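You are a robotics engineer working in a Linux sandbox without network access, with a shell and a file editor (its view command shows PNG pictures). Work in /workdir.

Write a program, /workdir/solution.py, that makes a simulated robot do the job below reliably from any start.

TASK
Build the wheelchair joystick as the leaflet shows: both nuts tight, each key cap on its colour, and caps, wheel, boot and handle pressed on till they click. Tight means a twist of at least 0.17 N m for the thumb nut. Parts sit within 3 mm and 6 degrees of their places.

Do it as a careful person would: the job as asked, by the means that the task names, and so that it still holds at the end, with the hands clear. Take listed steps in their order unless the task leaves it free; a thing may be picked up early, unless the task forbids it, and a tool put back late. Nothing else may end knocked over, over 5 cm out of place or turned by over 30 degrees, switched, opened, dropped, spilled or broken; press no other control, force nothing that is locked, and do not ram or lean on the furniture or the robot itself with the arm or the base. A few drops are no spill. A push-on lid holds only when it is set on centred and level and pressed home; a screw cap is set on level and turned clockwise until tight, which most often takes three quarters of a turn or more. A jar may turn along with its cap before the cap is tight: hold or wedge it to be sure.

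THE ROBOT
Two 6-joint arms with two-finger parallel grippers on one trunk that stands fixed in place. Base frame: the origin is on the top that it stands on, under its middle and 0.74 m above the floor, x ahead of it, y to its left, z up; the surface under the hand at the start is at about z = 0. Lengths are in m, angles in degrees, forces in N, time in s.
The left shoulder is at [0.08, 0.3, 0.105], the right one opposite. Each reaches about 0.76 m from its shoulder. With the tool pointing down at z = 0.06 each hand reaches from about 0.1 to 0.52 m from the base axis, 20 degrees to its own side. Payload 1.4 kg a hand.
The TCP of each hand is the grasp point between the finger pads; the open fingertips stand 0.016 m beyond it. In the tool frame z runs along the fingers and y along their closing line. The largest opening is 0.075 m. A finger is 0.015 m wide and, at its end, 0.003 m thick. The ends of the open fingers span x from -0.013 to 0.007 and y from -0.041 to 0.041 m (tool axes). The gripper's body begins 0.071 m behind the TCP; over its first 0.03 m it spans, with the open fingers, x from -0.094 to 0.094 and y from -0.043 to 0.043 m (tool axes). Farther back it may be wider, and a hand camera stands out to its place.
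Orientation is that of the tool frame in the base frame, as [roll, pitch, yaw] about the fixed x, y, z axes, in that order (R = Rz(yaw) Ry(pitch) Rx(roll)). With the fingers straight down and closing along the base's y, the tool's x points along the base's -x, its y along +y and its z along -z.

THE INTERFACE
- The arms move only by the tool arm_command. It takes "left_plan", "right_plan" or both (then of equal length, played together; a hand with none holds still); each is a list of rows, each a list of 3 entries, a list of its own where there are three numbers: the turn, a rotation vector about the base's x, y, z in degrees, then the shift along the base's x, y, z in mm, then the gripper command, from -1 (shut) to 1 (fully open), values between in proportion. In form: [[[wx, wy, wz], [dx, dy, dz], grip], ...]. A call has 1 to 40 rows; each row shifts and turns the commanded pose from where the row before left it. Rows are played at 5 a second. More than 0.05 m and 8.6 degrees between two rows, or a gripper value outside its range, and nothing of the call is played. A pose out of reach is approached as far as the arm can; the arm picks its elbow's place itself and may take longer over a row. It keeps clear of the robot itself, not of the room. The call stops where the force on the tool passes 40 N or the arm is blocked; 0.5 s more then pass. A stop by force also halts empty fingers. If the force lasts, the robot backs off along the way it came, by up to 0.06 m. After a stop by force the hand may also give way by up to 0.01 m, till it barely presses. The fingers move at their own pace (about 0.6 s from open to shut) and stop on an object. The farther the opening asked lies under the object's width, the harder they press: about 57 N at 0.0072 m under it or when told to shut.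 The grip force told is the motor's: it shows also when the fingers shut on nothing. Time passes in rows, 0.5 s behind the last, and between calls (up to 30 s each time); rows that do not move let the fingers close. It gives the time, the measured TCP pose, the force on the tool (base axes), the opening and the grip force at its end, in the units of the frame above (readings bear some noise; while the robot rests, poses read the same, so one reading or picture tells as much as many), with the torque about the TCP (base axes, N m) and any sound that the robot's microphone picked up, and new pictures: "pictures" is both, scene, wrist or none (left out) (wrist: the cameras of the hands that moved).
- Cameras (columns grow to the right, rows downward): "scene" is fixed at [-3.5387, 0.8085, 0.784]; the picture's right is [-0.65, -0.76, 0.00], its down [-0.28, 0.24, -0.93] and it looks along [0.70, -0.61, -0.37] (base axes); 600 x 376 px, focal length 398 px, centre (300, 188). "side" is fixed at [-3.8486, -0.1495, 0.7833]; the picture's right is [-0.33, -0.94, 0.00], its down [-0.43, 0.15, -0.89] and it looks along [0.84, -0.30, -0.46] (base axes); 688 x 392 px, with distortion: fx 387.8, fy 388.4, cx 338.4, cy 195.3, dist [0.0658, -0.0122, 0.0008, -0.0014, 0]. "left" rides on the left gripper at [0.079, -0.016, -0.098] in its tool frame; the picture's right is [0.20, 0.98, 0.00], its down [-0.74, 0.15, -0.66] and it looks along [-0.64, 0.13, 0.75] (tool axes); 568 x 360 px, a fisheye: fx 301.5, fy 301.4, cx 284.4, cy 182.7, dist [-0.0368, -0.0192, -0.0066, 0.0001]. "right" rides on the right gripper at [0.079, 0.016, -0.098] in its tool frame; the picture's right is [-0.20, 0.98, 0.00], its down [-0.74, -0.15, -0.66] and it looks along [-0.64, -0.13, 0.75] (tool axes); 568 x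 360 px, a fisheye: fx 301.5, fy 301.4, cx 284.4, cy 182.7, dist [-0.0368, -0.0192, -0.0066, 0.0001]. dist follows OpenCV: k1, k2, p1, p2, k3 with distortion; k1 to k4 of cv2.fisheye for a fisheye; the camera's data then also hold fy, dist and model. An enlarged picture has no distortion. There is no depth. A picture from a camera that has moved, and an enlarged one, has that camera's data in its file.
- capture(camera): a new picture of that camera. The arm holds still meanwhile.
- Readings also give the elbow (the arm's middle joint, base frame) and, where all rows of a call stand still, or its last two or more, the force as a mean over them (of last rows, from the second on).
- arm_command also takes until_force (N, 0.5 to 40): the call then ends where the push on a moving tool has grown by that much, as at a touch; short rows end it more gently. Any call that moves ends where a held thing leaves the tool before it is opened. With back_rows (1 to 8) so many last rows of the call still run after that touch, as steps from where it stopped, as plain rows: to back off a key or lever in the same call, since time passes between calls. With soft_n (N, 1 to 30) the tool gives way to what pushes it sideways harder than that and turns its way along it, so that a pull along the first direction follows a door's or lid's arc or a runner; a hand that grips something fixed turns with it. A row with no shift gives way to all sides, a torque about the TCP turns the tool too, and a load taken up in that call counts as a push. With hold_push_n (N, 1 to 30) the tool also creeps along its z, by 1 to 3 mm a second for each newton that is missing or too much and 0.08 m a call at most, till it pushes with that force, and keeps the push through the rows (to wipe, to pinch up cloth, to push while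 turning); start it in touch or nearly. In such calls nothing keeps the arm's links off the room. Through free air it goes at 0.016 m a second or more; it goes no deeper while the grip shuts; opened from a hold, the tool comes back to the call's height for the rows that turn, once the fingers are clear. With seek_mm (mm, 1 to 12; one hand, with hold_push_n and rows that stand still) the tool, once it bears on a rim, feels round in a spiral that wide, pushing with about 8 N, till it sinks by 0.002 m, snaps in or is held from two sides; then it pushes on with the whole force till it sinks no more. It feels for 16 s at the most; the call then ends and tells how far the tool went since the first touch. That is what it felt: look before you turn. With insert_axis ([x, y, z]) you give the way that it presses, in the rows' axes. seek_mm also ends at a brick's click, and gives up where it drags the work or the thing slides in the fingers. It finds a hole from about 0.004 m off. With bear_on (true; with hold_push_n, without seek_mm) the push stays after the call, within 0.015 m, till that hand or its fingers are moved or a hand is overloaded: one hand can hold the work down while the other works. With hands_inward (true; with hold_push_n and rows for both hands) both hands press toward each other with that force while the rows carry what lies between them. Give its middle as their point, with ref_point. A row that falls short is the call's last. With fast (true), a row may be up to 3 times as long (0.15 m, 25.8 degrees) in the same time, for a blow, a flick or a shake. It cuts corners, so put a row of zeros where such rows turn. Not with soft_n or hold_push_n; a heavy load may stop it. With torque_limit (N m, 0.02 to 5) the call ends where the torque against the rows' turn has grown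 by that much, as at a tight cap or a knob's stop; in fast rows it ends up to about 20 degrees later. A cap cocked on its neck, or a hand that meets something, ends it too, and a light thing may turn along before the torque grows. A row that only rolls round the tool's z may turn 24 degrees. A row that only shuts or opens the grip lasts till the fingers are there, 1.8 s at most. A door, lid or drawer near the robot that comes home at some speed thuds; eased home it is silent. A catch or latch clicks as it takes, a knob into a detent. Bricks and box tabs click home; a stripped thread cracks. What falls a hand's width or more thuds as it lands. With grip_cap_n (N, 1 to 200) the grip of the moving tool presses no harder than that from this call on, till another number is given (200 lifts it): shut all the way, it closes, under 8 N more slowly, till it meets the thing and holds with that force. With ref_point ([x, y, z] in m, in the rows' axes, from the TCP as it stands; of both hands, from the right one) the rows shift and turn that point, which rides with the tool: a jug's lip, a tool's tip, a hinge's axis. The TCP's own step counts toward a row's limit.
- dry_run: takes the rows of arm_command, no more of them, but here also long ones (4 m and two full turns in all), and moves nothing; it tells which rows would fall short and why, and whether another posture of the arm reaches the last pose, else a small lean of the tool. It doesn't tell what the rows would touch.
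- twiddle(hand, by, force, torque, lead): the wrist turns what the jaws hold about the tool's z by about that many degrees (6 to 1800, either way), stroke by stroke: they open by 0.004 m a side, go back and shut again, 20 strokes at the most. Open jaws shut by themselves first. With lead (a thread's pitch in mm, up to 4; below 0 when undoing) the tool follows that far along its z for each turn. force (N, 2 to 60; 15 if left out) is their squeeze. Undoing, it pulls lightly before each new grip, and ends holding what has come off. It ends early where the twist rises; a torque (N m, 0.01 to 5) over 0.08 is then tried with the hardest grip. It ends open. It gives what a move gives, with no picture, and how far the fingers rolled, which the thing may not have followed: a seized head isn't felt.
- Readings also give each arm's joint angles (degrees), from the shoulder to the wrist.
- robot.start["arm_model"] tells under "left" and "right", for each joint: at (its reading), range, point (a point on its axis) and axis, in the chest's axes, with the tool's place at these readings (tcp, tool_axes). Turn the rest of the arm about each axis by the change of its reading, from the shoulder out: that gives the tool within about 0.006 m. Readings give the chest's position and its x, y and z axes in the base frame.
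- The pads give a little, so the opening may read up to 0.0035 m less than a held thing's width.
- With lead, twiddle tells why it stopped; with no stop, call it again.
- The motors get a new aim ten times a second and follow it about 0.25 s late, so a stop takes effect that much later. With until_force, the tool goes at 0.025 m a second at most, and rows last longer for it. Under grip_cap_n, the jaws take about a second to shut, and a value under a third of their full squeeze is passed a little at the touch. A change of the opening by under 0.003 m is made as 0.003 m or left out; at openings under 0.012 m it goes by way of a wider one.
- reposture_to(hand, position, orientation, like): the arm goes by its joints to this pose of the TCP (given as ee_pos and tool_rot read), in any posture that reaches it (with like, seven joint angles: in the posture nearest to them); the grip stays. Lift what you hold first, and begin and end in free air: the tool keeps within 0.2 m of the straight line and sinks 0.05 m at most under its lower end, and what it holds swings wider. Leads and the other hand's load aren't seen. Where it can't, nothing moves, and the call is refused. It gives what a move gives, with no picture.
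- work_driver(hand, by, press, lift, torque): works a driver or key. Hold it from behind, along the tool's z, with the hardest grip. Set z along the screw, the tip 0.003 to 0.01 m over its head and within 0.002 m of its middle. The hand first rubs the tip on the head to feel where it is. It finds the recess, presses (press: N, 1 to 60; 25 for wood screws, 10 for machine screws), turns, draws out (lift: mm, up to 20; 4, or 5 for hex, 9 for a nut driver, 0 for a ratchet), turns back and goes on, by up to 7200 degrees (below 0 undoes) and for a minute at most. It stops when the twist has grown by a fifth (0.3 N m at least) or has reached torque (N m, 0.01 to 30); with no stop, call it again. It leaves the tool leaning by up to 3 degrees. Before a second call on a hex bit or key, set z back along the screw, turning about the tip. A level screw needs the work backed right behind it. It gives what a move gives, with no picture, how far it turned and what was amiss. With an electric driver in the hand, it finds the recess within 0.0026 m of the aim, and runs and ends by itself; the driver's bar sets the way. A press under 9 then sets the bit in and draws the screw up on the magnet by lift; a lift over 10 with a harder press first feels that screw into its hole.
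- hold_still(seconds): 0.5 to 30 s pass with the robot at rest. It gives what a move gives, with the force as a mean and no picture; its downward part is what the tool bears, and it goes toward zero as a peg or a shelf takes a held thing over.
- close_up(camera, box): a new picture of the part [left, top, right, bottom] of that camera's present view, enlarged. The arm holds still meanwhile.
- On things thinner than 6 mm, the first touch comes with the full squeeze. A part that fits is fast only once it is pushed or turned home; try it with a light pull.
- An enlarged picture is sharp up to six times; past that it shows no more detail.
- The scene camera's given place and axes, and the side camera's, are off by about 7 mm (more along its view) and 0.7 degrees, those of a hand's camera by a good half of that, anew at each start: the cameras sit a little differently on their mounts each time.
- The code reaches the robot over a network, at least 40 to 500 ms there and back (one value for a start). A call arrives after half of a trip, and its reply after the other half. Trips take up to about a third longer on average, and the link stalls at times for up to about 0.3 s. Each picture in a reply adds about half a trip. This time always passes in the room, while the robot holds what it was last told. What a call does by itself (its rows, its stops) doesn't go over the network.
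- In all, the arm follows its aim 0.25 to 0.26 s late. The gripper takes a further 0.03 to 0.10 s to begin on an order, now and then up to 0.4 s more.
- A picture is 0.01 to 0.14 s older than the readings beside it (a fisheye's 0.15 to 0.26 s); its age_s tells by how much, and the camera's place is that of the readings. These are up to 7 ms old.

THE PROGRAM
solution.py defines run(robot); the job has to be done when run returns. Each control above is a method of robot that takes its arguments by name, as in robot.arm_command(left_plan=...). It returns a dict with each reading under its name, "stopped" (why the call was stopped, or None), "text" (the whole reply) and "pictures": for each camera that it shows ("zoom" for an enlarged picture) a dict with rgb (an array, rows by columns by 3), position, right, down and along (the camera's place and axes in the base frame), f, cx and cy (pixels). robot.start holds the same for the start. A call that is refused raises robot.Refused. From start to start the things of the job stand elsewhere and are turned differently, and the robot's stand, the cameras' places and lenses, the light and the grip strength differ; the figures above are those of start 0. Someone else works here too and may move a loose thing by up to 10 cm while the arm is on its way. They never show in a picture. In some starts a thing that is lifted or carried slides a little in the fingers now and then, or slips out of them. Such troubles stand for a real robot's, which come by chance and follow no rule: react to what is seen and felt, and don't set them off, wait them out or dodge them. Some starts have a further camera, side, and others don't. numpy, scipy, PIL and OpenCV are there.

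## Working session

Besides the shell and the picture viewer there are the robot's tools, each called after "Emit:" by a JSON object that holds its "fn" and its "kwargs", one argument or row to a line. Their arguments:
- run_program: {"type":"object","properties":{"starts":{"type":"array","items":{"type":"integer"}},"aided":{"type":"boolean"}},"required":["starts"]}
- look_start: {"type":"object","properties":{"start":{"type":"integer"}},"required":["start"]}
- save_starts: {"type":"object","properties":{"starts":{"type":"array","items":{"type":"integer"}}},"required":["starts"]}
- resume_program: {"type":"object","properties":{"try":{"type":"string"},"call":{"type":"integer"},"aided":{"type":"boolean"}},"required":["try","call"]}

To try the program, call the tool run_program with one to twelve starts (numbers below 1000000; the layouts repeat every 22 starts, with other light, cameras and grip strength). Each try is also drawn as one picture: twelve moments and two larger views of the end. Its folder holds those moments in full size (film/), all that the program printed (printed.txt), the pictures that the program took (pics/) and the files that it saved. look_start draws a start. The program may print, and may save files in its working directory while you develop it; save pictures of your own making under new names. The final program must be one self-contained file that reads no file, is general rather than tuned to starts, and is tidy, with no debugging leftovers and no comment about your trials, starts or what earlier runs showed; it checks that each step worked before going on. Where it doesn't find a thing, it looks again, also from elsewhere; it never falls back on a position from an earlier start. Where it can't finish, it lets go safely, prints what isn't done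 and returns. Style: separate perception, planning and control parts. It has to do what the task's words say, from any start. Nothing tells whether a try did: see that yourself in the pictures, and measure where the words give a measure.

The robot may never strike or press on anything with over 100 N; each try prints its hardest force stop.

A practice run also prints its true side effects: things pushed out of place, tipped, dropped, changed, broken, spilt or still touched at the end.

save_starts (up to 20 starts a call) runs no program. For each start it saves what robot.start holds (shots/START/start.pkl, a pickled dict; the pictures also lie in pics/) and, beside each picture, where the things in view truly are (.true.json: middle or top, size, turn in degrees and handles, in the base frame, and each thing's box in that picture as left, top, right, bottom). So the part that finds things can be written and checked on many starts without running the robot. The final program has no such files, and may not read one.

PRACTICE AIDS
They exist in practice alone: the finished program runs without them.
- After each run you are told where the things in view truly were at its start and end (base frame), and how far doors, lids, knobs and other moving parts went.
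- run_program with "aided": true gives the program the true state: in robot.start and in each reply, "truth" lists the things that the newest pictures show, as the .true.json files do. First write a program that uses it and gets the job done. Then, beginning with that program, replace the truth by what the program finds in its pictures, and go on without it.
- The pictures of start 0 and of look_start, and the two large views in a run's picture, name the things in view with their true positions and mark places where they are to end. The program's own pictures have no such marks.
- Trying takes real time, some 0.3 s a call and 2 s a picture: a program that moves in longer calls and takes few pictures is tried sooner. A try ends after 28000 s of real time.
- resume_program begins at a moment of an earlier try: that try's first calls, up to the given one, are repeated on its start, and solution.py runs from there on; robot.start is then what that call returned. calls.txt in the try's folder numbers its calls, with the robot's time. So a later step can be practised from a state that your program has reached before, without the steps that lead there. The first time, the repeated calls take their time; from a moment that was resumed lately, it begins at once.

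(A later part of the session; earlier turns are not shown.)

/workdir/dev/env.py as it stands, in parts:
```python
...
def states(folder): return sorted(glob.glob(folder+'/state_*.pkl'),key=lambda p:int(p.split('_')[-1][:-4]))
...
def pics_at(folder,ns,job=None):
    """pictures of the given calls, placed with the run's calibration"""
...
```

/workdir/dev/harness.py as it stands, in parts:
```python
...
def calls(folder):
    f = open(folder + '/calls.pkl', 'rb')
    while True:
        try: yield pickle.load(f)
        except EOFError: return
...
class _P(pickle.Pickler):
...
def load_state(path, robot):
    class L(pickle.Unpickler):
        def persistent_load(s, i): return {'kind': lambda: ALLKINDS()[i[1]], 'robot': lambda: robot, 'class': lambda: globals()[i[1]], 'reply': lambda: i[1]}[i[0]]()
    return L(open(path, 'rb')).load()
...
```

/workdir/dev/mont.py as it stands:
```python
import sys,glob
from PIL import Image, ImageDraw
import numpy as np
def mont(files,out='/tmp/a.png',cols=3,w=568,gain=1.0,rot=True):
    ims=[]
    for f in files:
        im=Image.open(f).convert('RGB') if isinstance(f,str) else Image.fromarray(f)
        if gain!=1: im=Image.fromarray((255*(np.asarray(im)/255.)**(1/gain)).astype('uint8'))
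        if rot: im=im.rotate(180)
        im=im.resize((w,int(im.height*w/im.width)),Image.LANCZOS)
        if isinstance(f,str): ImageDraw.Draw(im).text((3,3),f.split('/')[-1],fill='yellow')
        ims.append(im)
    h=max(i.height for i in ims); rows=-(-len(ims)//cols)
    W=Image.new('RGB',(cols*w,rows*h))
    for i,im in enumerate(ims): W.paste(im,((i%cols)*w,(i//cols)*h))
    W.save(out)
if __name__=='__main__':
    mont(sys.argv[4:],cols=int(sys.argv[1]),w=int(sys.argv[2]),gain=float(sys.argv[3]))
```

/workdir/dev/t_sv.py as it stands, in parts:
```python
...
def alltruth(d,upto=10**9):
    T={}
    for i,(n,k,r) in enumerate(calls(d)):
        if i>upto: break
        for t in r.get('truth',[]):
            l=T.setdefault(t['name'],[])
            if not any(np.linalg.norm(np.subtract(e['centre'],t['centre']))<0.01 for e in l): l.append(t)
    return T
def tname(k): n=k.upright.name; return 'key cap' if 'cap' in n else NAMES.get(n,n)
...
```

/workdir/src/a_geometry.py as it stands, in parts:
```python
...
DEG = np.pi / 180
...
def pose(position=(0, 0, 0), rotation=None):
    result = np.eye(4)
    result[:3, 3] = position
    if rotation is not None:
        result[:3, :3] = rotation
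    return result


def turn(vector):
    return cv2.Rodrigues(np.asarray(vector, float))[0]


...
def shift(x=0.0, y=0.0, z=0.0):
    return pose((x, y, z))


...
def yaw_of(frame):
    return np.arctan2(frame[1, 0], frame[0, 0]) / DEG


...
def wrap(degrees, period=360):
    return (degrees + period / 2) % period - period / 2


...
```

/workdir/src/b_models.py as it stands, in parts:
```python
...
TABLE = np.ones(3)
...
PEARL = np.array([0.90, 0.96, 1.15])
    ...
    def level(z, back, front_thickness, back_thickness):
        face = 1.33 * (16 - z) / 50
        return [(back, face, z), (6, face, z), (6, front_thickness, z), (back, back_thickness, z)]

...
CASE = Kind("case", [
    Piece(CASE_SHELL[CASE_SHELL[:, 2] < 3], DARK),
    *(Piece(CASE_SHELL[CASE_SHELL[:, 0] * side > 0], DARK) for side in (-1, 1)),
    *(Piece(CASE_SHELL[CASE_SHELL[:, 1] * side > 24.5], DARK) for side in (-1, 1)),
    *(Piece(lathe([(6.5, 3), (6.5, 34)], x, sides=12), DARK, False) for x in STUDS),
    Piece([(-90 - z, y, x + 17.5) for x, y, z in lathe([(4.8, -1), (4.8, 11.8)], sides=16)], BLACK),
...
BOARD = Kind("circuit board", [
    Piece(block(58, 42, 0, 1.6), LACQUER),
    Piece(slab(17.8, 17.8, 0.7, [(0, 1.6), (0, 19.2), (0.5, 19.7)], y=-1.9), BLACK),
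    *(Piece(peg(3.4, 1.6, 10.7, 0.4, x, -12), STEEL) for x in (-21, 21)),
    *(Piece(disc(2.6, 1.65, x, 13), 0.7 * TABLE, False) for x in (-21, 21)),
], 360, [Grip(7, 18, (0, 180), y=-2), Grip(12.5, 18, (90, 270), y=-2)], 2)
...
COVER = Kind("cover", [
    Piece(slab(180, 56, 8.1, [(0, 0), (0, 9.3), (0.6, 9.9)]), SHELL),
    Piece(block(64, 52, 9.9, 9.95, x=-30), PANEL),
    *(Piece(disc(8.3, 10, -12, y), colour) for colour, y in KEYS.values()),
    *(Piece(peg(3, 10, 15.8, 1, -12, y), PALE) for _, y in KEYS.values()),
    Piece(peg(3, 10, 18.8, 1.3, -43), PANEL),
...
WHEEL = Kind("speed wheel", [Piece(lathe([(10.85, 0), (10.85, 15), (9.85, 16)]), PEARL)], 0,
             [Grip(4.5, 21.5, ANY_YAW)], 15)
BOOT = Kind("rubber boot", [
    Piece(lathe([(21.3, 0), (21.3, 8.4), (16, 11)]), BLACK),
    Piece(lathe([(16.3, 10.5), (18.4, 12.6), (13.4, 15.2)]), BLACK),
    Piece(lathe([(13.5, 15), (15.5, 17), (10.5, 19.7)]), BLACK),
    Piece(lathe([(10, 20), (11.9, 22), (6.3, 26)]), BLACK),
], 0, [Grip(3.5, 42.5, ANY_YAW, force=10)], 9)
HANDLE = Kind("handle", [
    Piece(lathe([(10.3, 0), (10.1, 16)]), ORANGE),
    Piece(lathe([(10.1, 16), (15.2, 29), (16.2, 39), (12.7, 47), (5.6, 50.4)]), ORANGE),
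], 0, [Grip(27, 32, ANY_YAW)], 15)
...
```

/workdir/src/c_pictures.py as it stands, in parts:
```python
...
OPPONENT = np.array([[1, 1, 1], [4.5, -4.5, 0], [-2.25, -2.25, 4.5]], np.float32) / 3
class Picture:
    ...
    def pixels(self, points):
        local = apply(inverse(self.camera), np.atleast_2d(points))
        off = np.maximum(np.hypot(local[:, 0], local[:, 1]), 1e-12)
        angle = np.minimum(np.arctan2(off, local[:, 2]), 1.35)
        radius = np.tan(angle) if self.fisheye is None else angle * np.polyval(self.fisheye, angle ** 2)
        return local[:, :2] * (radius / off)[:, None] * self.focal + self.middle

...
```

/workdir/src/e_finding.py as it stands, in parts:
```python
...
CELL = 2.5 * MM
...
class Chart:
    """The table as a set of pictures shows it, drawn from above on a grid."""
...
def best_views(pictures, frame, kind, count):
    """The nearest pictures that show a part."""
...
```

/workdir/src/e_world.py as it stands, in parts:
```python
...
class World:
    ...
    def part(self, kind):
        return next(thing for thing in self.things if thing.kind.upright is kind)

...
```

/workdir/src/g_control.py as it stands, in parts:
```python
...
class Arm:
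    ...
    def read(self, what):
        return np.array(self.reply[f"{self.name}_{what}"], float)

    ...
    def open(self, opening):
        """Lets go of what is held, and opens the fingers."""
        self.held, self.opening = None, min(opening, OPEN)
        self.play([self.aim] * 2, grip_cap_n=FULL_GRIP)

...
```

Emit:
{"fn": "run_program", "kwargs": {
  "starts": [2,5,7,8,10,11,13,14,16,17,18,19],
  "aided": true
}}

```text
start 2: the program ran to its end; ended at 316 s after 131 calls; force stops 0; side effects: none; picture: runs/032_start2/film.png
truly, at the start (base frame, m): joystick case middle [0.193, -0.2, 0.028], turned 72.0 degrees; stick unit middle [0.239, 0.143, 0.043], turned 21.0 degrees; circuit board middle [0.058, -0.117, 0.01], turned -137.0 degrees; joystick cover middle [0.25, -0.04, 0.01], turned -44.0 degrees; thumb nut middle [0.398, -0.272, 0.007], turned -173.0 degrees; thumb nut middle [0.315, -0.457, 0.007], turned -131.0 degrees; key cap middle [0.557, -0.36, 0.006], turned -164.0 degrees; key cap middle [0.409, -0.172, 0.006], turned 176.0 degrees; key cap middle [0.365, -0.144, 0.006], turned 96.0 degrees; speed wheel middle [0.316, -0.342, 0.008], turned -131.0 degrees; rubber boot middle [0.32, -0.256, 0.013], turned -92.0 degrees; stick handle middle [0.52, -0.294, 0.014], turned -152.0 degrees; calculator middle [0.24, 0.382, 0.01], turned -53.0 degrees; joystick leaflet middle [0.533, -0.003, 0.133], turned -45.0 degrees
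truly, at the end (base frame, m): joystick case middle [0.193, -0.2, 0.028], turned 72.0 degrees; stick unit middle [0.239, 0.143, 0.043], turned 21.0 degrees; circuit board middle [0.058, -0.117, 0.01], turned -137.0 degrees; joystick cover middle [0.25, -0.04, 0.01], turned -44.0 degrees; thumb nut middle [0.398, -0.272, 0.007], turned -173.0 degrees; thumb nut middle [0.315, -0.457, 0.007], turned -131.0 degrees; key cap middle [0.557, -0.36, 0.006], turned -164.0 degrees; key cap middle [0.409, -0.172, 0.006], turned 176.0 degrees; key cap middle [0.365, -0.144, 0.006], turned 96.0 degrees; speed wheel middle [0.316, -0.342, 0.008], turned -131.0 degrees; rubber boot middle [0.32, -0.256, 0.013], turned -92.0 degrees; stick handle middle [0.52, -0.294, 0.014], turned -152.0 degrees; calculator middle [0.24, 0.382, 0.01], turned -53.0 degrees
calls 131 clock 271.6 cpu 71

start 5: the program ran to its end; ended at 313 s after 131 calls; force stops 0; side effects: none; picture: runs/032_start5/film.png
truly, at the start (base frame, m): joystick case middle [0.272, -0.135, 0.028], turned 76.0 degrees; stick unit middle [0.048, -0.077, 0.043], turned -112.0 degrees; joystick cover middle [0.191, -0.047, 0.01], turned -138.0 degrees; key cap middle [0.297, -0.296, 0.006], turned 6.0 degrees; key cap middle [0.472, -0.195, 0.006], turned 82.0 degrees; key cap middle [0.401, -0.24, 0.006], turned -93.0 degrees; speed wheel middle [0.244, -0.339, 0.008], turned -26.0 degrees; rubber boot middle [0.267, -0.396, 0.013], turned -151.0 degrees; stick handle middle [0.442, -0.332, 0.014], turned 103.0 degrees; calculator middle [0.24, 0.382, 0.01], turned -53.0 degrees; joystick leaflet middle [0.461, 0.051, 0.133], turned -58.0 degrees
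truly, at the end (base frame, m): joystick case middle [0.272, -0.135, 0.028], turned 76.0 degrees; stick unit middle [0.048, -0.077, 0.043], turned -112.0 degrees; circuit board middle [0.091, -0.155, 0.01], turned 145.0 degrees; joystick cover middle [0.191, -0.047, 0.01], turned -138.0 degrees; thumb nut middle [0.55, -0.428, 0.007], turned -50.0 degrees; thumb nut middle [0.145, -0.31, 0.007], turned 177.0 degrees; key cap middle [0.297, -0.296, 0.006], turned 6.0 degrees; key cap middle [0.472, -0.195, 0.006], turned 82.0 degrees; key cap middle [0.401, -0.24, 0.006], turned -93.0 degrees; speed wheel middle [0.244, -0.339, 0.008], turned -26.0 degrees; rubber boot middle [0.267, -0.396, 0.013], turned -151.0 degrees; stick handle middle [0.442, -0.332, 0.014], turned 103.0 degrees; calculator middle [0.24, 0.382, 0.01], turned -53.0 degrees; joystick leaflet middle [0.461, 0.051, 0.133], turned -58.0 degrees
calls 131 clock 273.3 cpu 74

start 7: the program ran to its end; ended at 261 s after 113 calls; force stops 0; side effects: none; picture: runs/032_start7/film.png
truly, at the start (base frame, m): joystick case middle [0.263, -0.191, 0.028], turned -44.0 degrees; stick unit middle [0.333, -0.138, 0.043], turned 125.0 degrees; circuit board middle [0.232, -0.366, 0.01], turned -41.0 degrees; joystick cover middle [0.148, 0.028, 0.01], turned 142.0 degrees; thumb nut middle [0.269, -0.067, 0.007], turned -107.0 degrees; thumb nut middle [0.435, -0.204, 0.007], turned 27.0 degrees; key cap middle [0.327, -0.3, 0.006], turned 16.0 degrees; key cap middle [0.441, -0.331, 0.006], turned 60.0 degrees; key cap middle [0.39, -0.235, 0.006], turned -57.0 degrees; speed wheel middle [0.346, -0.358, 0.008], turned -69.0 degrees; rubber boot middle [0.63, -0.267, 0.013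], turned 127.0 degrees; stick handle middle [0.425, -0.267, 0.014], turned 57.0 degrees; calculator middle [0.24, 0.382, 0.01], turned -53.0 degrees; joystick leaflet middle [0.456, 0.076, 0.133], turned -41.0 degrees
truly, at the end (base frame, m): joystick case middle [0.263, -0.191, 0.028], turned -44.0 degrees; stick unit middle [0.333, -0.138, 0.043], turned 125.0 degrees; circuit board middle [0.232, -0.366, 0.01], turned -41.0 degrees; joystick cover middle [0.148, 0.028, 0.01], turned 142.0 degrees; thumb nut middle [0.269, -0.067, 0.007], turned -107.0 degrees; thumb nut middle [0.435, -0.204, 0.007], turned 27.0 degrees; key cap middle [0.327, -0.3, 0.006], turned 16.0 degrees; key cap middle [0.441, -0.331, 0.006], turned 60.0 degrees; key cap middle [0.39, -0.235, 0.006], turned -57.0 degrees; speed wheel middle [0.346, -0.358, 0.008], turned -69.0 degrees; rubber boot middle [0.63, -0.267, 0.013], turned 127.0 degrees; stick handle middle [0.425, -0.267, 0.014], turned 57.0 degrees; calculator middle [0.24, 0.382, 0.01], turned -53.0 degrees; joystick leaflet middle [0.456, 0.076, 0.133], turned -41.0 degrees
calls 113 clock 232.2 cpu 67

start 8: the program ran to its end; ended at 301 s after 122 calls; force stops 0; side effects: none; picture: runs/032_start8/film.png
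truly, at the start (base frame, m): joystick case middle [0.19, -0.096, 0.028], turned 11.0 degrees; stick unit middle [0.379, -0.319, 0.043], turned 122.0 degrees; joystick cover middle [0.356, 0.051, 0.01], turned -82.0 degrees; thumb nut middle [0.196, -0.388, 0.007], turned -104.0 degrees; key cap middle [0.327, -0.292, 0.006], turned 41.0 degrees; key cap middle [0.422, -0.193, 0.006], turned -133.0 degrees; rubber boot middle [0.302, -0.455, 0.013], turned 144.0 degrees; stick handle middle [0.261, -0.633, 0.014], turned -81.0 degrees; joystick leaflet middle [0.585, -0.26, 0.133], turned -79.0 degrees; calculator middle [0.64, 0.2, 0.01], turned -98.0 degrees; target ball middle [0.233, 0.592, 0.035], turned -90.0 degrees; cone holder middle [0.355, 0.69, 0.011], turned -90.0 degrees; target ball middle [0.157, 0.636, 0.035], turned -90.0 degrees; target ball middle [0.233, 0.68, 0.035], turned -90.0 degrees; ball holder middle [0.195, 0.68, 0.006], turned -90.0 degrees
truly, at the end (base frame, m): joystick case middle [0.19, -0.096, 0.028], turned 11.0 degrees; stick unit middle [0.379, -0.319, 0.043], turned 122.0 degrees; circuit board middle [0.158, -0.212, 0.01], turned 32.0 degrees; joystick cover middle [0.356, 0.051, 0.01], turned -82.0 degrees; thumb nut middle [0.14, -0.457, 0.007], turned -32.0 degrees; thumb nut middle [0.196, -0.388, 0.007], turned -104.0 degrees; key cap middle [0.327, -0.292, 0.006], turned 41.0 degrees; key cap middle [0.422, -0.193, 0.006], turned -133.0 degrees; key cap middle [0.113, -0.398, 0.006], turned 172.0 degrees; speed wheel middle [0.097, -0.562, 0.008], turned 11.0 degrees; rubber boot middle [0.302, -0.455, 0.013], turned 144.0 degrees; stick handle middle [0.261, -0.633, 0.014], turned -81.0 degrees; target ball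 middle [0.233, 0.592, 0.035], turned -90.0 degrees; target ball middle [0.157, 0.636, 0.035], turned -90.0 degrees; target ball middle [0.233, 0.68, 0.035], turned -90.0 degrees; ball holder middle [0.195, 0.68, 0.006], turned -90.0 degrees
calls 122 clock 240.8 cpu 67

start 10: the program ran to its end; ended at 312 s after 125 calls; force stops 0; side effects: none; picture: runs/032_start10/film.png
truly, at the start (base frame, m): joystick case middle [0.24, -0.334, 0.028], turned -36.0 degrees; stick unit middle [0.357, -0.137, 0.043], turned 131.0 degrees; joystick cover middle [0.205, 0.057, 0.01], turned 76.0 degrees; thumb nut middle [0.624, -0.34, 0.007], turned 21.0 degrees; key cap middle [0.529, -0.383, 0.006], turned -25.0 degrees; key cap middle [0.451, -0.206, 0.006], turned 37.0 degrees; speed wheel middle [0.309, -0.249, 0.008], turned -71.0 degrees; rubber boot middle [0.271, -0.529, 0.013], turned 2.0 degrees; stick handle middle [0.388, -0.276, 0.014], turned 29.0 degrees; calculator middle [0.24, 0.311, 0.01], turned -53.0 degrees; joystick leaflet middle [0.548, -0.058, 0.133], turned -49.0 degrees
truly, at the end (base frame, m): joystick case middle [0.24, -0.334, 0.028], turned -36.0 degrees; stick unit middle [0.357, -0.137, 0.043], turned 131.0 degrees; circuit board middle [0.082, -0.066, 0.01], turned -38.0 degrees; joystick cover middle [0.205, 0.057, 0.01], turned 76.0 degrees; thumb nut middle [0.131, -0.175, 0.007], turned -115.0 degrees; key cap middle [0.529, -0.383, 0.006], turned -25.0 degrees; key cap middle [0.222, -0.173, 0.006], turned -129.0 degrees; key cap middle [0.451, -0.206, 0.006], turned 37.0 degrees; speed wheel middle [0.309, -0.249, 0.008], turned -71.0 degrees; rubber boot middle [0.271, -0.529, 0.013], turned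 2.0 degrees; stick handle middle [0.388, -0.276, 0.014], turned 29.0 degrees; calculator middle [0.24, 0.311, 0.01], turned -53.0 degrees
calls 125 clock 270.0 cpu 67

start 11: the program ran to its end; ended at 314 s after 136 calls; force stops 0; side effects: none; picture: runs/032_start11/film.png
truly, at the start (base frame, m): joystick case middle [0.261, -0.168, 0.028], turned -85.0 degrees; circuit board middle [0.116, -0.028, 0.01], turned -130.0 degrees; joystick cover middle [0.35, 0.004, 0.01], turned -2.0 degrees; thumb nut middle [0.275, -0.363, 0.007], turned 144.0 degrees; thumb nut middle [0.185, -0.318, 0.007], turned -113.0 degrees; key cap middle [0.33, -0.21, 0.006], turned 36.0 degrees; key cap middle [0.323, -0.096, 0.006], turned -124.0 degrees; key cap middle [0.466, -0.489, 0.006], turned 84.0 degrees; speed wheel middle [0.349, -0.165, 0.008], turned 123.0 degrees; rubber boot middle [0.34, -0.264, 0.013], turned 166.0 degrees; stick handle middle [0.414, -0.198, 0.014], turned 143.0 degrees; joystick leaflet middle [0.599, -0.137, 0.133], turned -91.0 degrees; calculator middle [0.64, 0.3, 0.01], turned -98.0 degrees; ruler middle [0.66, -0.57, 0.002], turned -82.0 degrees; target ball middle [0.233, 0.692, 0.035], turned -90.0 degrees
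truly, at the end (base frame, m): joystick case middle [0.261, -0.168, 0.028], turned -85.0 degrees; stick unit middle [0.127, -0.112, 0.043], turned -117.0 degrees; circuit board middle [0.116, -0.028, 0.01], turned -130.0 degrees; joystick cover middle [0.35, 0.004, 0.01], turned -2.0 degrees; thumb nut middle [0.275, -0.363, 0.007], turned 144.0 degrees; thumb nut middle [0.185, -0.318, 0.007], turned -113.0 degrees; key cap middle [0.33, -0.21, 0.006], turned 36.0 degrees; key cap middle [0.323, -0.096, 0.006], turned -124.0 degrees; key cap middle [0.466, -0.489, 0.006], turned 84.0 degrees; speed wheel middle [0.349, -0.165, 0.008], turned 123.0 degrees; rubber boot middle [0.34, -0.264, 0.013], turned 166.0 degrees; stick handle middle [0.414, -0.198, 0.014], turned 143.0 degrees; target ball middle [0.233, 0.692, 0.035], turned -90.0 degrees; target ball middle [0.157, 0.736, 0.035], turned -90.0 degrees; target ball middle [0.233, 0.78, 0.035], turned -90.0 degrees; ball holder middle [0.195, 0.78, 0.006], turned -90.0 degrees
calls 136 clock 258.0 cpu 74

start 13: the program ran to its end; ended at 299 s after 139 calls; force stops 0; side effects: none; picture: runs/032_start13/film.png
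truly, at the start (base frame, m): joystick case middle [0.184, 0.01, 0.028], turned 1.0 degrees; stick unit middle [0.281, -0.1, 0.043], turned -95.0 degrees; circuit board middle [0.377, -0.008, 0.01], turned 17.0 degrees; joystick cover middle [0.262, 0.163, 0.01], turned 49.0 degrees; thumb nut middle [0.322, -0.237, 0.007], turned -3.0 degrees; thumb nut middle [0.436, -0.314, 0.007], turned -4.0 degrees; key cap middle [0.239, -0.285, 0.006], turned 163.0 degrees; speed wheel middle [0.389, -0.099, 0.008], turned 124.0 degrees; rubber boot middle [0.363, -0.163, 0.013], turned 15.0 degrees; stick handle middle [0.256, -0.198, 0.014], turned 80.0 degrees; calculator middle [0.64, 0.4, 0.01], turned -98.0 degrees; joystick leaflet middle [0.589, -0.028, 0.133], turned -84.0 degrees; ruler middle [0.66, -0.47, 0.002], turned -82.0 degrees
truly, at the end (base frame, m): joystick case middle [0.184, 0.01, 0.028], turned 1.0 degrees; stick unit middle [0.281, -0.1, 0.043], turned -95.0 degrees; circuit board middle [0.377, -0.008, 0.01], turned 17.0 degrees; joystick cover middle [0.262, 0.163, 0.01], turned 49.0 degrees; thumb nut middle [0.322, -0.237, 0.007], turned -3.0 degrees; thumb nut middle [0.436, -0.314, 0.007], turned -4.0 degrees; key cap middle [0.136, -0.078, 0.006], turned 158.0 degrees; key cap middle [0.225, -0.148, 0.006], turned 70.0 degrees; key cap middle [0.239, -0.285, 0.006], turned 163.0 degrees; speed wheel middle [0.389, -0.099, 0.008], turned 124.0 degrees; rubber boot middle [0.363, -0.163, 0.013], turned 15.0 degrees; stick handle middle [0.256, -0.198, 0.014], turned 80.0 degrees
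calls 139 clock 246.3 cpu 78

start 14: the program ran to its end; ended at 300 s after 139 calls; force stops 0; side effects: none; picture: runs/032_start14/film.png
truly, at the start (base frame, m): joystick case middle [0.302, -0.042, 0.028], turned 179.0 degrees; stick unit middle [0.26, 0.292, 0.043], turned 178.0 degrees; circuit board middle [0.105, 0.116, 0.01], turned 115.0 degrees; joystick cover middle [0.389, 0.201, 0.01], turned 104.0 degrees; thumb nut middle [0.134, -0.076, 0.007], turned 63.0 degrees; thumb nut middle [0.138, -0.032, 0.007], turned -96.0 degrees; key cap middle [0.216, -0.166, 0.006], turned 150.0 degrees; key cap middle [0.311, 0.037, 0.006], turned -136.0 degrees; key cap middle [0.316, -0.19, 0.006], turned 72.0 degrees; speed wheel middle [0.281, -0.232, 0.008], turned -132.0 degrees; rubber boot middle [0.368, -0.164, 0.013], turned -38.0 degrees; stick handle middle [0.326, -0.325, 0.014], turned 177.0 degrees; joystick leaflet middle [0.591, 0.12, 0.133], turned -93.0 degrees; ruler middle [0.66, -0.37, 0.002], turned -82.0 degrees; calculator middle [0.64, 0.5, 0.01], turned -98.0 degrees
truly, at the end (base frame, m): joystick case middle [0.302, -0.042, 0.028], turned 179.0 degrees; stick unit middle [0.26, 0.292, 0.043], turned 178.0 degrees; circuit board middle [0.105, 0.116, 0.01], turned 115.0 degrees; joystick cover middle [0.389, 0.201, 0.01], turned 104.0 degrees; thumb nut middle [0.134, -0.076, 0.007], turned 63.0 degrees; thumb nut middle [0.138, -0.032, 0.007], turned -96.0 degrees; key cap middle [0.216, -0.166, 0.006], turned 150.0 degrees; key cap middle [0.311, 0.037, 0.006], turned -136.0 degrees; key cap middle [0.316, -0.19, 0.006], turned 72.0 degrees; speed wheel middle [0.281, -0.232, 0.008], turned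 -132.0 degrees; rubber boot middle [0.368, -0.164, 0.013], turned -38.0 degrees; stick handle middle [0.326, -0.325, 0.014], turned 177.0 degrees
calls 139 clock 246.4 cpu 74

start 16: the program ran to its end; ended at 311 s after 128 calls; force stops 0; side effects: none; picture: runs/032_start16/film.png
truly, at the start (base frame, m): joystick case middle [0.087, -0.136, 0.028], turned 180.0 degrees; stick unit middle [0.377, -0.146, 0.043], turned -164.0 degrees; circuit board middle [0.149, -0.008, 0.01], turned -64.0 degrees; joystick cover middle [0.245, -0.13, 0.01], turned 104.0 degrees; thumb nut middle [0.22, -0.561, 0.007], turned 173.0 degrees; key cap middle [0.28, -0.277, 0.006], turned -26.0 degrees; key cap middle [0.284, -0.46, 0.006], turned -67.0 degrees; key cap middle [0.327, -0.111, 0.006], turned 176.0 degrees; speed wheel middle [0.261, -0.416, 0.008], turned 135.0 degrees; rubber boot middle [0.223, -0.292, 0.013], turned 51.0 degrees; joystick leaflet middle [0.55, -0.214, 0.133], turned -78.0 degrees; calculator middle [0.59, 0.25, 0.01], turned -98.0 degrees; ruler middle [0.61, -0.62, 0.002], turned -82.0 degrees; target ball middle [0.183, 0.642, 0.035], turned -90.0 degrees
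truly, at the end (base frame, m): joystick case middle [0.087, -0.136, 0.028], turned 180.0 degrees; stick unit middle [0.377, -0.146, 0.043], turned -164.0 degrees; circuit board middle [0.149, -0.008, 0.01], turned -64.0 degrees; joystick cover middle [0.245, -0.13, 0.01], turned 104.0 degrees; thumb nut middle [0.22, -0.561, 0.007], turned 173.0 degrees; thumb nut middle [0.148, -0.454, 0.007], turned 96.0 degrees; key cap middle [0.28, -0.277, 0.006], turned -26.0 degrees; key cap middle [0.284, -0.46, 0.006], turned -67.0 degrees; key cap middle [0.327, -0.111, 0.006], turned 176.0 degrees; speed wheel middle [0.261, -0.416, 0.008], turned 135.0 degrees; rubber boot middle [0.223, -0.292, 0.013], turned 51.0 degrees; stick handle middle [0.152, -0.222, 0.014], turned -60.0 degrees; target ball middle [0.183, 0.642, 0.035], turned -90.0 degrees; joystick leaflet middle [0.55, -0.214, 0.133], turned -78.0 degrees; target ball middle [0.107, 0.686, 0.035], turned -90.0 degrees; target ball middle [0.183, 0.73, 0.035], turned -90.0 degrees
calls 128 clock 251.3 cpu 71

start 17: the program ran to its end; ended at 302 s after 137 calls; force stops 0; side effects: none; picture: runs/032_start17/film.png
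truly, at the start (base frame, m): joystick case middle [0.279, -0.299, 0.028], turned -26.0 degrees; stick unit middle [0.415, -0.164, 0.043], turned -68.0 degrees; circuit board middle [0.009, -0.149, 0.01], turned 117.0 degrees; joystick cover middle [0.303, -0.077, 0.01], turned -35.0 degrees; thumb nut middle [0.408, -0.362, 0.007], turned -57.0 degrees; key cap middle [0.519, -0.315, 0.006], turned 50.0 degrees; key cap middle [0.414, -0.238, 0.006], turned -153.0 degrees; speed wheel middle [0.432, -0.273, 0.008], turned 45.0 degrees; rubber boot middle [0.347, -0.646, 0.013], turned 25.0 degrees; stick handle middle [0.218, -0.442, 0.014], turned -44.0 degrees; calculator middle [0.24, 0.311, 0.01], turned -53.0 degrees; joystick leaflet middle [0.53, -0.033, 0.133], turned -53.0 degrees
truly, at the end (base frame, m): joystick case middle [0.279, -0.299, 0.028], turned -26.0 degrees; stick unit middle [0.415, -0.164, 0.043], turned -68.0 degrees; circuit board middle [0.009, -0.149, 0.01], turned 117.0 degrees; joystick cover middle [0.303, -0.077, 0.01], turned -35.0 degrees; thumb nut middle [0.497, -0.403, 0.007], turned -121.0 degrees; thumb nut middle [0.408, -0.362, 0.007], turned -57.0 degrees; key cap middle [0.519, -0.315, 0.006], turned 50.0 degrees; key cap middle [0.637, -0.493, 0.006], turned -52.0 degrees; key cap middle [0.414, -0.238, 0.006], turned -153.0 degrees; speed wheel middle [0.432, -0.273, 0.008], turned 45.0 degrees; rubber boot middle [0.347, -0.646, 0.013], turned 25.0 degrees; stick handle middle [0.218, -0.442, 0.014], turned -44.0 degrees; calculator middle [0.24, 0.311, 0.01], turned -53.0 degrees
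calls 137 clock 257.6 cpu 73

start 18: the program ran to its end; ended at 288 s after 121 calls; force stops 0; side effects: none; picture: runs/032_start18/film.png
truly, at the start (base frame, m): joystick case middle [0.238, 0.188, 0.028], turned 0.0 degrees; stick unit middle [0.366, 0.153, 0.043], turned 60.0 degrees; circuit board middle [0.244, 0.299, 0.01], turned 117.0 degrees; joystick cover middle [0.261, 0.515, 0.01], turned -101.0 degrees; thumb nut middle [0.388, 0.038, 0.007], turned -43.0 degrees; thumb nut middle [0.255, -0.132, 0.007], turned -9.0 degrees; key cap middle [0.169, -0.162, 0.006], turned -134.0 degrees; key cap middle [0.319, 0.062, 0.006], turned -128.0 degrees; key cap middle [0.367, -0.065, 0.006], turned 82.0 degrees; speed wheel middle [0.345, 0.018, 0.008], turned 179.0 degrees; rubber boot middle [0.432, -0.16, 0.013], turned -43.0 degrees; stick handle middle [0.075, -0.069, 0.014], turned 26.0 degrees; joystick leaflet middle [0.56, 0.125, 0.133], turned -91.0 degrees; ruler middle [0.66, -0.27, 0.002], turned -82.0 degrees; calculator middle [0.64, 0.6, 0.01], turned -98.0 degrees
truly, at the end (base frame, m): joystick case middle [0.238, 0.188, 0.028], turned 0.0 degrees; stick unit middle [0.366, 0.153, 0.043], turned 60.0 degrees; circuit board middle [0.244, 0.299, 0.01], turned 117.0 degrees; joystick cover middle [0.261, 0.515, 0.01], turned -101.0 degrees; thumb nut middle [0.388, 0.038, 0.007], turned -43.0 degrees; thumb nut middle [0.255, -0.132, 0.007], turned -9.0 degrees; key cap middle [0.169, -0.162, 0.006], turned -134.0 degrees; key cap middle [0.367, -0.065, 0.006], turned 82.0 degrees; speed wheel middle [0.345, 0.018, 0.008], turned 179.0 degrees; rubber boot middle [0.432, -0.16, 0.013], turned -43.0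 degrees; stick handle middle [0.075, -0.069, 0.014], turned 26.0 degrees
calls 121 clock 233.0 cpu 70

start 19: the program ran to its end; ended at 275 s after 125 calls; force stops 0; side effects: none; picture: runs/032_start19/film.png
truly, at the start (base frame, m): joystick case middle [0.302, -0.345, 0.028], turned 101.0 degrees; stick unit middle [0.244, -0.019, 0.043], turned -25.0 degrees; circuit board middle [0.29, -0.085, 0.01], turned 94.0 degrees; joystick cover middle [0.129, -0.154, 0.01], turned -32.0 degrees; thumb nut middle [0.631, -0.381, 0.007], turned 15.0 degrees; thumb nut middle [0.383, -0.22, 0.007], turned -83.0 degrees; key cap middle [0.441, -0.307, 0.006], turned 177.0 degrees; key cap middle [0.332, -0.141, 0.006], turned -11.0 degrees; speed wheel middle [0.267, -0.161, 0.008], turned 124.0 degrees; rubber boot middle [0.391, -0.092, 0.013], turned -53.0 degrees; stick handle middle [0.508, -0.451, 0.014], turned 57.0 degrees; calculator middle [0.24, 0.382, 0.01], turned -53.0 degrees; joystick leaflet middle [0.527, 0.027, 0.133], turned -48.0 degrees
truly, at the end (base frame, m): joystick case middle [0.302, -0.345, 0.028], turned 101.0 degrees; stick unit middle [0.244, -0.019, 0.043], turned -25.0 degrees; circuit board middle [0.29, -0.085, 0.01], turned 94.0 degrees; joystick cover middle [0.129, -0.154, 0.01], turned -32.0 degrees; thumb nut middle [0.631, -0.381, 0.007], turned 15.0 degrees; thumb nut middle [0.383, -0.22, 0.007], turned -83.0 degrees; key cap middle [0.541, -0.401, 0.006], turned -17.0 degrees; key cap middle [0.441, -0.307, 0.006], turned 177.0 degrees; key cap middle [0.332, -0.141, 0.006], turned -11.0 degrees; speed wheel middle [0.267, -0.161, 0.008], turned 124.0 degrees; rubber boot middle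 [0.391, -0.092, 0.013], turned -53.0 degrees; stick handle middle [0.508, -0.451, 0.014], turned 57.0 degrees; calculator middle [0.24, 0.382, 0.01], turned -53.0 degrees
calls 125 clock 235.6 cpu 70
```

```bash
cd /workdir; python3 dev/t_sv.py 032 2>&1 | grep -v "^    [rl] off"; for d in runs/032_*; do python3 - $d <<'EOF'
EOF
done; cat dev/plot.py; cat dev/t_h.py
```

```text
start10 th -1.84 scale 1.0005 [0.7 5.  0.6 0.6 0.4 0.9 1.  0.5 0.9 0.4 0.2 0.4]
start11 th 0.64 scale 1.0000 [1.1 5.2 0.9 0.3 0.2 0.3 1.1 0.4 0.8 0.5 0.5 0.3]
start13 th -1.23 scale 0.9965 [1.  5.3 0.7 0.8 0.7 0.7 1.1 0.3 0.2 0.5 0.9 1.3]
start14 th 1.18 scale 0.9986 [0.8 5.1 0.5 0.5 0.8 0.2 0.2 1.  0.3 0.7 0.7 0.4]
start16 th 0.50 scale 1.0011 [0.7 5.  1.2 0.9 0.6 0.2 0.7 0.7 0.6 0.5 0.5 0.9]
start17 th 0.62 scale 1.0015 [0.6 6.2 0.3 0.4 0.7 0.7 0.3 0.3 1.5 0.3 1.4 0.8]
start18 th 0.93 scale 1.0009 [1.4 5.5 1.3 0.3 0.3 0.4 0.4 1.  0.7 0.4 0.8 1. ]
start19 th 0.36 scale 1.0011 [0.5 5.7 0.5 0.8 1.1 0.7 1.  1.7 0.6 0.4 0.4 1.3]
start2 th 1.45 scale 1.0009 [0.6 4.8 1.1 0.9 0.7 0.7 0.6 0.1 0.8 0.6 0.7 1. ]
   LOST speed wheel
   LOST speed wheel
   LOST speed wheel
start5 th 1.09 scale 1.0018 [0.6 5.  0.7 0.8 0.9 0.1 0.7 0.4 0.9 1.1 0.1]
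start7 th 0.35 scale 1.0011 [1.1 5.2 1.2 0.9 0.3 1.1 1.  0.2 0.1 0.2 0.6 1.4]
start8 th -2.46 scale 1.0010 [1.6 4.8 1.  0.4 0.6 0.5 0.3 1.  0.9 0.8 1.1 0.2]
import numpy as np
from PIL import Image, ImageDraw
COL=['red','blue','green','black','orange','magenta','cyan','gray']
def plots(panels,cols=3,w=560,h=330,out='/tmp/a.png'):
    W=Image.new('RGB',(cols*w,-(-len(panels)//cols)*h),'white'); d=ImageDraw.Draw(W)
    for n,(title,series) in enumerate(panels):
        ox,oy=(n%cols)*w,(n//cols)*h
        S=[(np.arange(len(s)),np.asarray(s,float)) if not isinstance(s,tuple) else (np.asarray(s[0],float),np.asarray(s[1],float)) for s in series]
        x0=min(np.nanmin(s[0]) for s in S);x1=max(np.nanmax(s[0]) for s in S)+1e-9;y0=min(np.nanmin(s[1]) for s in S);y1=max(np.nanmax(s[1]) for s in S)+1e-9
        P=lambda x,y:(ox+50+(x-x0)/(x1-x0)*(w-60),oy+h-20-(y-y0)/(y1-y0)*(h-40))
        for y in np.linspace(y0,y1,6): d.line([P(x0,y),P(x1,y)],fill='#ddd'); d.text((ox+2,P(x0,y)[1]-5),f'{y:.2f}',fill='black')
        for x in np.linspace(x0,x1,6)[:-1]: d.text((P(x,y0)[0],oy+h-15),f'{x:.1f}',fill='black')
        d.text((ox+60,oy+3),title,fill='black')
        for s,c in zip(S,COL):
            pts=[P(x,y) for x,y in zip(*s) if np.isfinite(y)]; d.line(pts,fill=c)
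            for p in pts: d.ellipse([p[0]-1.5,p[1]-1.5,p[0]+1.5,p[1]+1.5],fill=c)
    W.save(out)
exec(open('dev/env.py').read())
for path in ('runs/031_start6/state_754.pkl', sorted(glob.glob('runs/031_start15/state_*.pkl'),key=lambda p:int(p.split('_')[-1][:-4]))[-1],'runs/031_start4/state_689.pkl'):
    job=load_state(path,None); w=job.world; h=w.part(HANDLE)
    print(path,h.kind.name,h.pose[:3,3]/MM,polar(job.right,h.pose))
    gs=grasps_for(w,h,w.arms,RIGHTING_LEANS)
    print([(round(c,1),g.arm.name,g.yaw,g.lean) for c,g in gs])
    print([(round(c,1),g.arm.name,g.yaw,g.lean) for c,g in grasps_for(w,h,w.arms)])
    for yaw,lean in itertools.product((0,180),(45,33,26,-26,-33)):
        g=Grasp(job.right,h.kind,h.kind.grips[0],yaw,lean); s=g.righted(h.kind)
        z=s.tool[:3,2]; tl=np.degrees(np.arcsin(s.tool[2,0]))
        pts=apply(s.tool,hand_points(g.opening)); pts0=apply(g.tool,hand_points(g.opening))
        ok=[(r,y) for r in (0.15,0.2,0.25,0.3,0.35,0.4,0.45) for y in range(-180,180,20) if reach(job.right,around(job.right,0,r,y)@s.tool,5.0) is not None]
        print(yaw,lean,'tool z',z,'x-up',round(tl),'low body',round(pts[hand_points(g.opening)[:,2]<-.02,2].min()/MM),round(pts0[hand_points(g.opening)[:,2]<-.02,2].min()/MM),len(ok),sorted({r for r,y in ok}))
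```

```bash
cd /workdir; grep -h "candidate speed" runs/032_start5/log.txt; for d in runs/032_*; do grep -h "candidate speed" $d/log.txt | head -1; done; cat > /tmp/t.py <<'EOF'
exec(open('/workdir/dev/t_sv.py').read().split("if __name__")[0])
for d in sorted(glob.glob('runs/03[02]_*')):
    f=states(d)[0]; job=load_state(f,None); T=alltruth(d,int(f.split('_')[-1][:-4]))
    print(d[9:],[(k.name,round(wrap(yaw_of(job.world.part(k).pose)-T[tname(k)][0]['yaw']))) for k in (CASE,COVER,BOARD,HANDLE)], [t.kind.name for t in job.world.things if t.lost])
EOF
python3 /tmp/t.py
```

```text
[94]    candidate speed wheel [  72.5 -847.5    0. ] 0.210 0.000 0.000 0.000
[94]    candidate speed wheel [ 137.5 -860.     0. ] 0.206 0.150 38.539 2.980
[94]    candidate speed wheel [  27.5 -842.5    0. ] 0.200 0.000 0.000 0.000
[94]    candidate speed wheel [ 422.5 -842.5    0. ] 0.200 0.000 0.000 0.000
[94]    candidate speed wheel [  -5. -835.    0.] 0.196 0.000 0.000 0.000
[94]    candidate speed wheel [ 160.  -857.5    0. ] 0.175 0.000 0.000 0.000
[131]    candidate speed wheel [700.  362.5   0. ] 0.259 0.000 0.000 0.000
[131]    candidate speed wheel [  77.5 -847.5    0. ] 0.213 0.000 0.000 0.000
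[131]    candidate speed wheel [ 415.  -837.5    0. ] 0.197 0.223 30.044 -2.792
[131]    candidate speed wheel [ 142.5 -857.5    0. ] 0.195 0.000 0.000 0.000
[131]    candidate speed wheel [  -7.5 -835.     0. ] 0.189 0.000 0.000 0.000
[131]    candidate speed wheel [ -60.  -722.5    0. ] 0.183 0.000 0.000 0.000
[88]    candidate speed wheel [ 315.  -237.5    0. ] 0.577 0.789 237.729 -5.575
[90]    candidate speed wheel [ 335. -165.    0.] 0.518 0.520 186.480 -2.645
[93]    candidate speed wheel [ -60.  -627.5    0. ] 0.435 0.152 45.328 2.448
[93]    candidate speed wheel [ 262.5 -235.     0. ] 0.560 0.810 234.338 -0.247
[82]    candidate speed wheel [ 247.5 -417.5    0. ] 0.607 0.650 239.277 0.508
[94]    candidate speed wheel [ 415. -270.    0.] 0.560 0.540 180.665 -4.498
[75]    candidate speed wheel [352.5  10.    0. ] 0.299 0.648 250.103 -4.599
[85]    candidate speed wheel [ 275. -160.    0.] 0.473 0.551 187.573 -4.605
[91]    candidate speed wheel [ 292.5 -347.5    0. ] 0.318 0.783 263.797 2.568
[94]    candidate speed wheel [  72.5 -847.5    0. ] 0.210 0.000 0.000 0.000
[79]    candidate speed wheel [ 347.5 -350.     0. ] 0.597 0.645 224.701 -6.087
[76]    candidate speed wheel [ 112.5 -560.     0. ] 0.503 0.639 135.799 1.275
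start0 [('case', -1), ('cover', -1), ('circuit board', -1), ('handle', 179)] []
start1 [('case', -1), ('cover', -1), ('circuit board', -1), ('handle', 179)] []
start12 [('case', -2), ('cover', -2), ('circuit board', -2), ('handle', 178)] []
start15 [('case', 0), ('cover', 0), ('circuit board', 0), ('handle', 180)] []
start3 [('case', 1), ('cover', 1), ('circuit board', 1), ('handle', -180)] []
start4 [('case', -2), ('cover', -2), ('circuit board', -1), ('handle', 179)] []
start6 [('case', 0), ('cover', 0), ('circuit board', 0), ('handle', -180)] []
start9 [('case', 0), ('cover', 0), ('circuit board', 0), ('handle', -180)] []
start10 [('case', 2), ('cover', 2), ('circuit board', 2), ('handle', -178)] []
start11 [('case', -1), ('cover', -1), ('circuit board', 0), ('handle', -180)] []
start13 [('case', 1), ('cover', 1), ('circuit board', 1), ('handle', -179)] []
start14 [('case', -1), ('cover', -1), ('circuit board', -1), ('handle', 179)] []
start16 [('case', -1), ('cover', 0), ('circuit board', -1), ('handle', 179)] []
start17 [('case', 179), ('cover', 0), ('circuit board', -1), ('handle', 179)] []
start18 [('case', -1), ('cover', -1), ('circuit board', -1), ('handle', 178)] []
start19 [('case', 0), ('cover', -1), ('circuit board', -1), ('handle', -178)] []
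start2 [('case', -1), ('cover', -2), ('circuit board', -1), ('handle', 177)] []
start5 [('case', -1), ('cover', -1), ('circuit board', -1), ('handle', 180)] ['speed wheel']
start7 [('case', 0), ('cover', -1), ('circuit board', 0), ('handle', -180)] []
start8 [('case', 2), ('cover', 2), ('circuit board', 2), ('handle', -180)] []
```

```bash
cd /workdir; cat >> dev/env.py <<'EOF'

def survey_pics(folder):
    f=states(folder)[0]; job=load_state(f,None); n=int(f.split('_')[-1][:-4])
    ns=[i for i,(name,k,r) in zip(range(n+1),calls(folder)) if name=='capture']
    return job,list(pics_at(folder,ns,job).values())
SURVEYS={int(d.split('start')[1]):d for d in sorted(glob.glob('/workdir/runs/03[02]_*'))}
EOF
cat > /tmp/t.py <<'EOF'
exec(open('/workdir/dev/env.py').read())
ims=[]
for s,pos in ((5,None),(18,None),(2,None),(13,None),(11,None),(14,None)):
    job,pics=survey_pics(SURVEYS[s]); w=job.world
    t=w.part(WHEEL)
    if t.lost:
        c=w.part(BOOT).pose[:3,3]; th=-1.09*DEG
        t.pose=shift(*(c+turn((0,0,th))@np.array([0.244-0.267,-0.339+0.396,0])))
    ch=Chart(pics,w.fixtures); L=ch.level(WHEEL.level)
    i,j=((t.pose[:2,3]-ch.low)/CELL).round().astype(int)
    P=L[i-14:i+15,j-14:j+15]; rgb=(P+OPPONENT@TABLE)@np.linalg.inv(OPPONENT).T
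    print(s,'centre',P[12:17,12:17].mean((0,1)),'ring',P[[0,-1]].mean((0,1)),'model',(PEARL-TABLE)@OPPONENT.T)
    row=[cv2.resize(np.clip(rgb*150,0,255).astype('uint8'),(200,200),interpolation=cv2.INTER_NEAREST)]
    for p in best_views(pics,t.pose,WHEEL,5):
        u=p.pixels(t.middle)[0]; row.append(cv2.resize(cv2.getRectSubPix(p.rgb,(60,60),tuple(u.astype(float))),(200,200),interpolation=cv2.INTER_CUBIC))
    ims.append(np.hstack(row+[np.zeros((200,200,3),'uint8')]*(6-len(row))))
cv2.imwrite('/tmp/a.png',np.vstack(ims)[...,::-1])
EOF
python3 /tmp/t.py
```

```text
5 centre [ 0.21 -0.14  0.43] ring [-0.   -0.01  0.  ] model [ 0.   -0.09  0.33]
18 centre [ 0.1  -0.12  0.37] ring [-0.08  0.03 -0.11] model [ 0.   -0.09  0.33]
2 centre [ 0.16 -0.13  0.39] ring [ 0.01  0.   -0.01] model [ 0.   -0.09  0.33]
13 centre [ 0.06 -0.11  0.35] ring [-0.03 -0.   -0.01] model [ 0.   -0.09  0.33]
11 centre [ 0.1  -0.12  0.37] ring [-0.17  0.03 -0.03] model [ 0.   -0.09  0.33]
14 centre [ 0.11 -0.12  0.36] ring [ 0.   -0.   -0.01] model [ 0.   -0.09  0.33]
```

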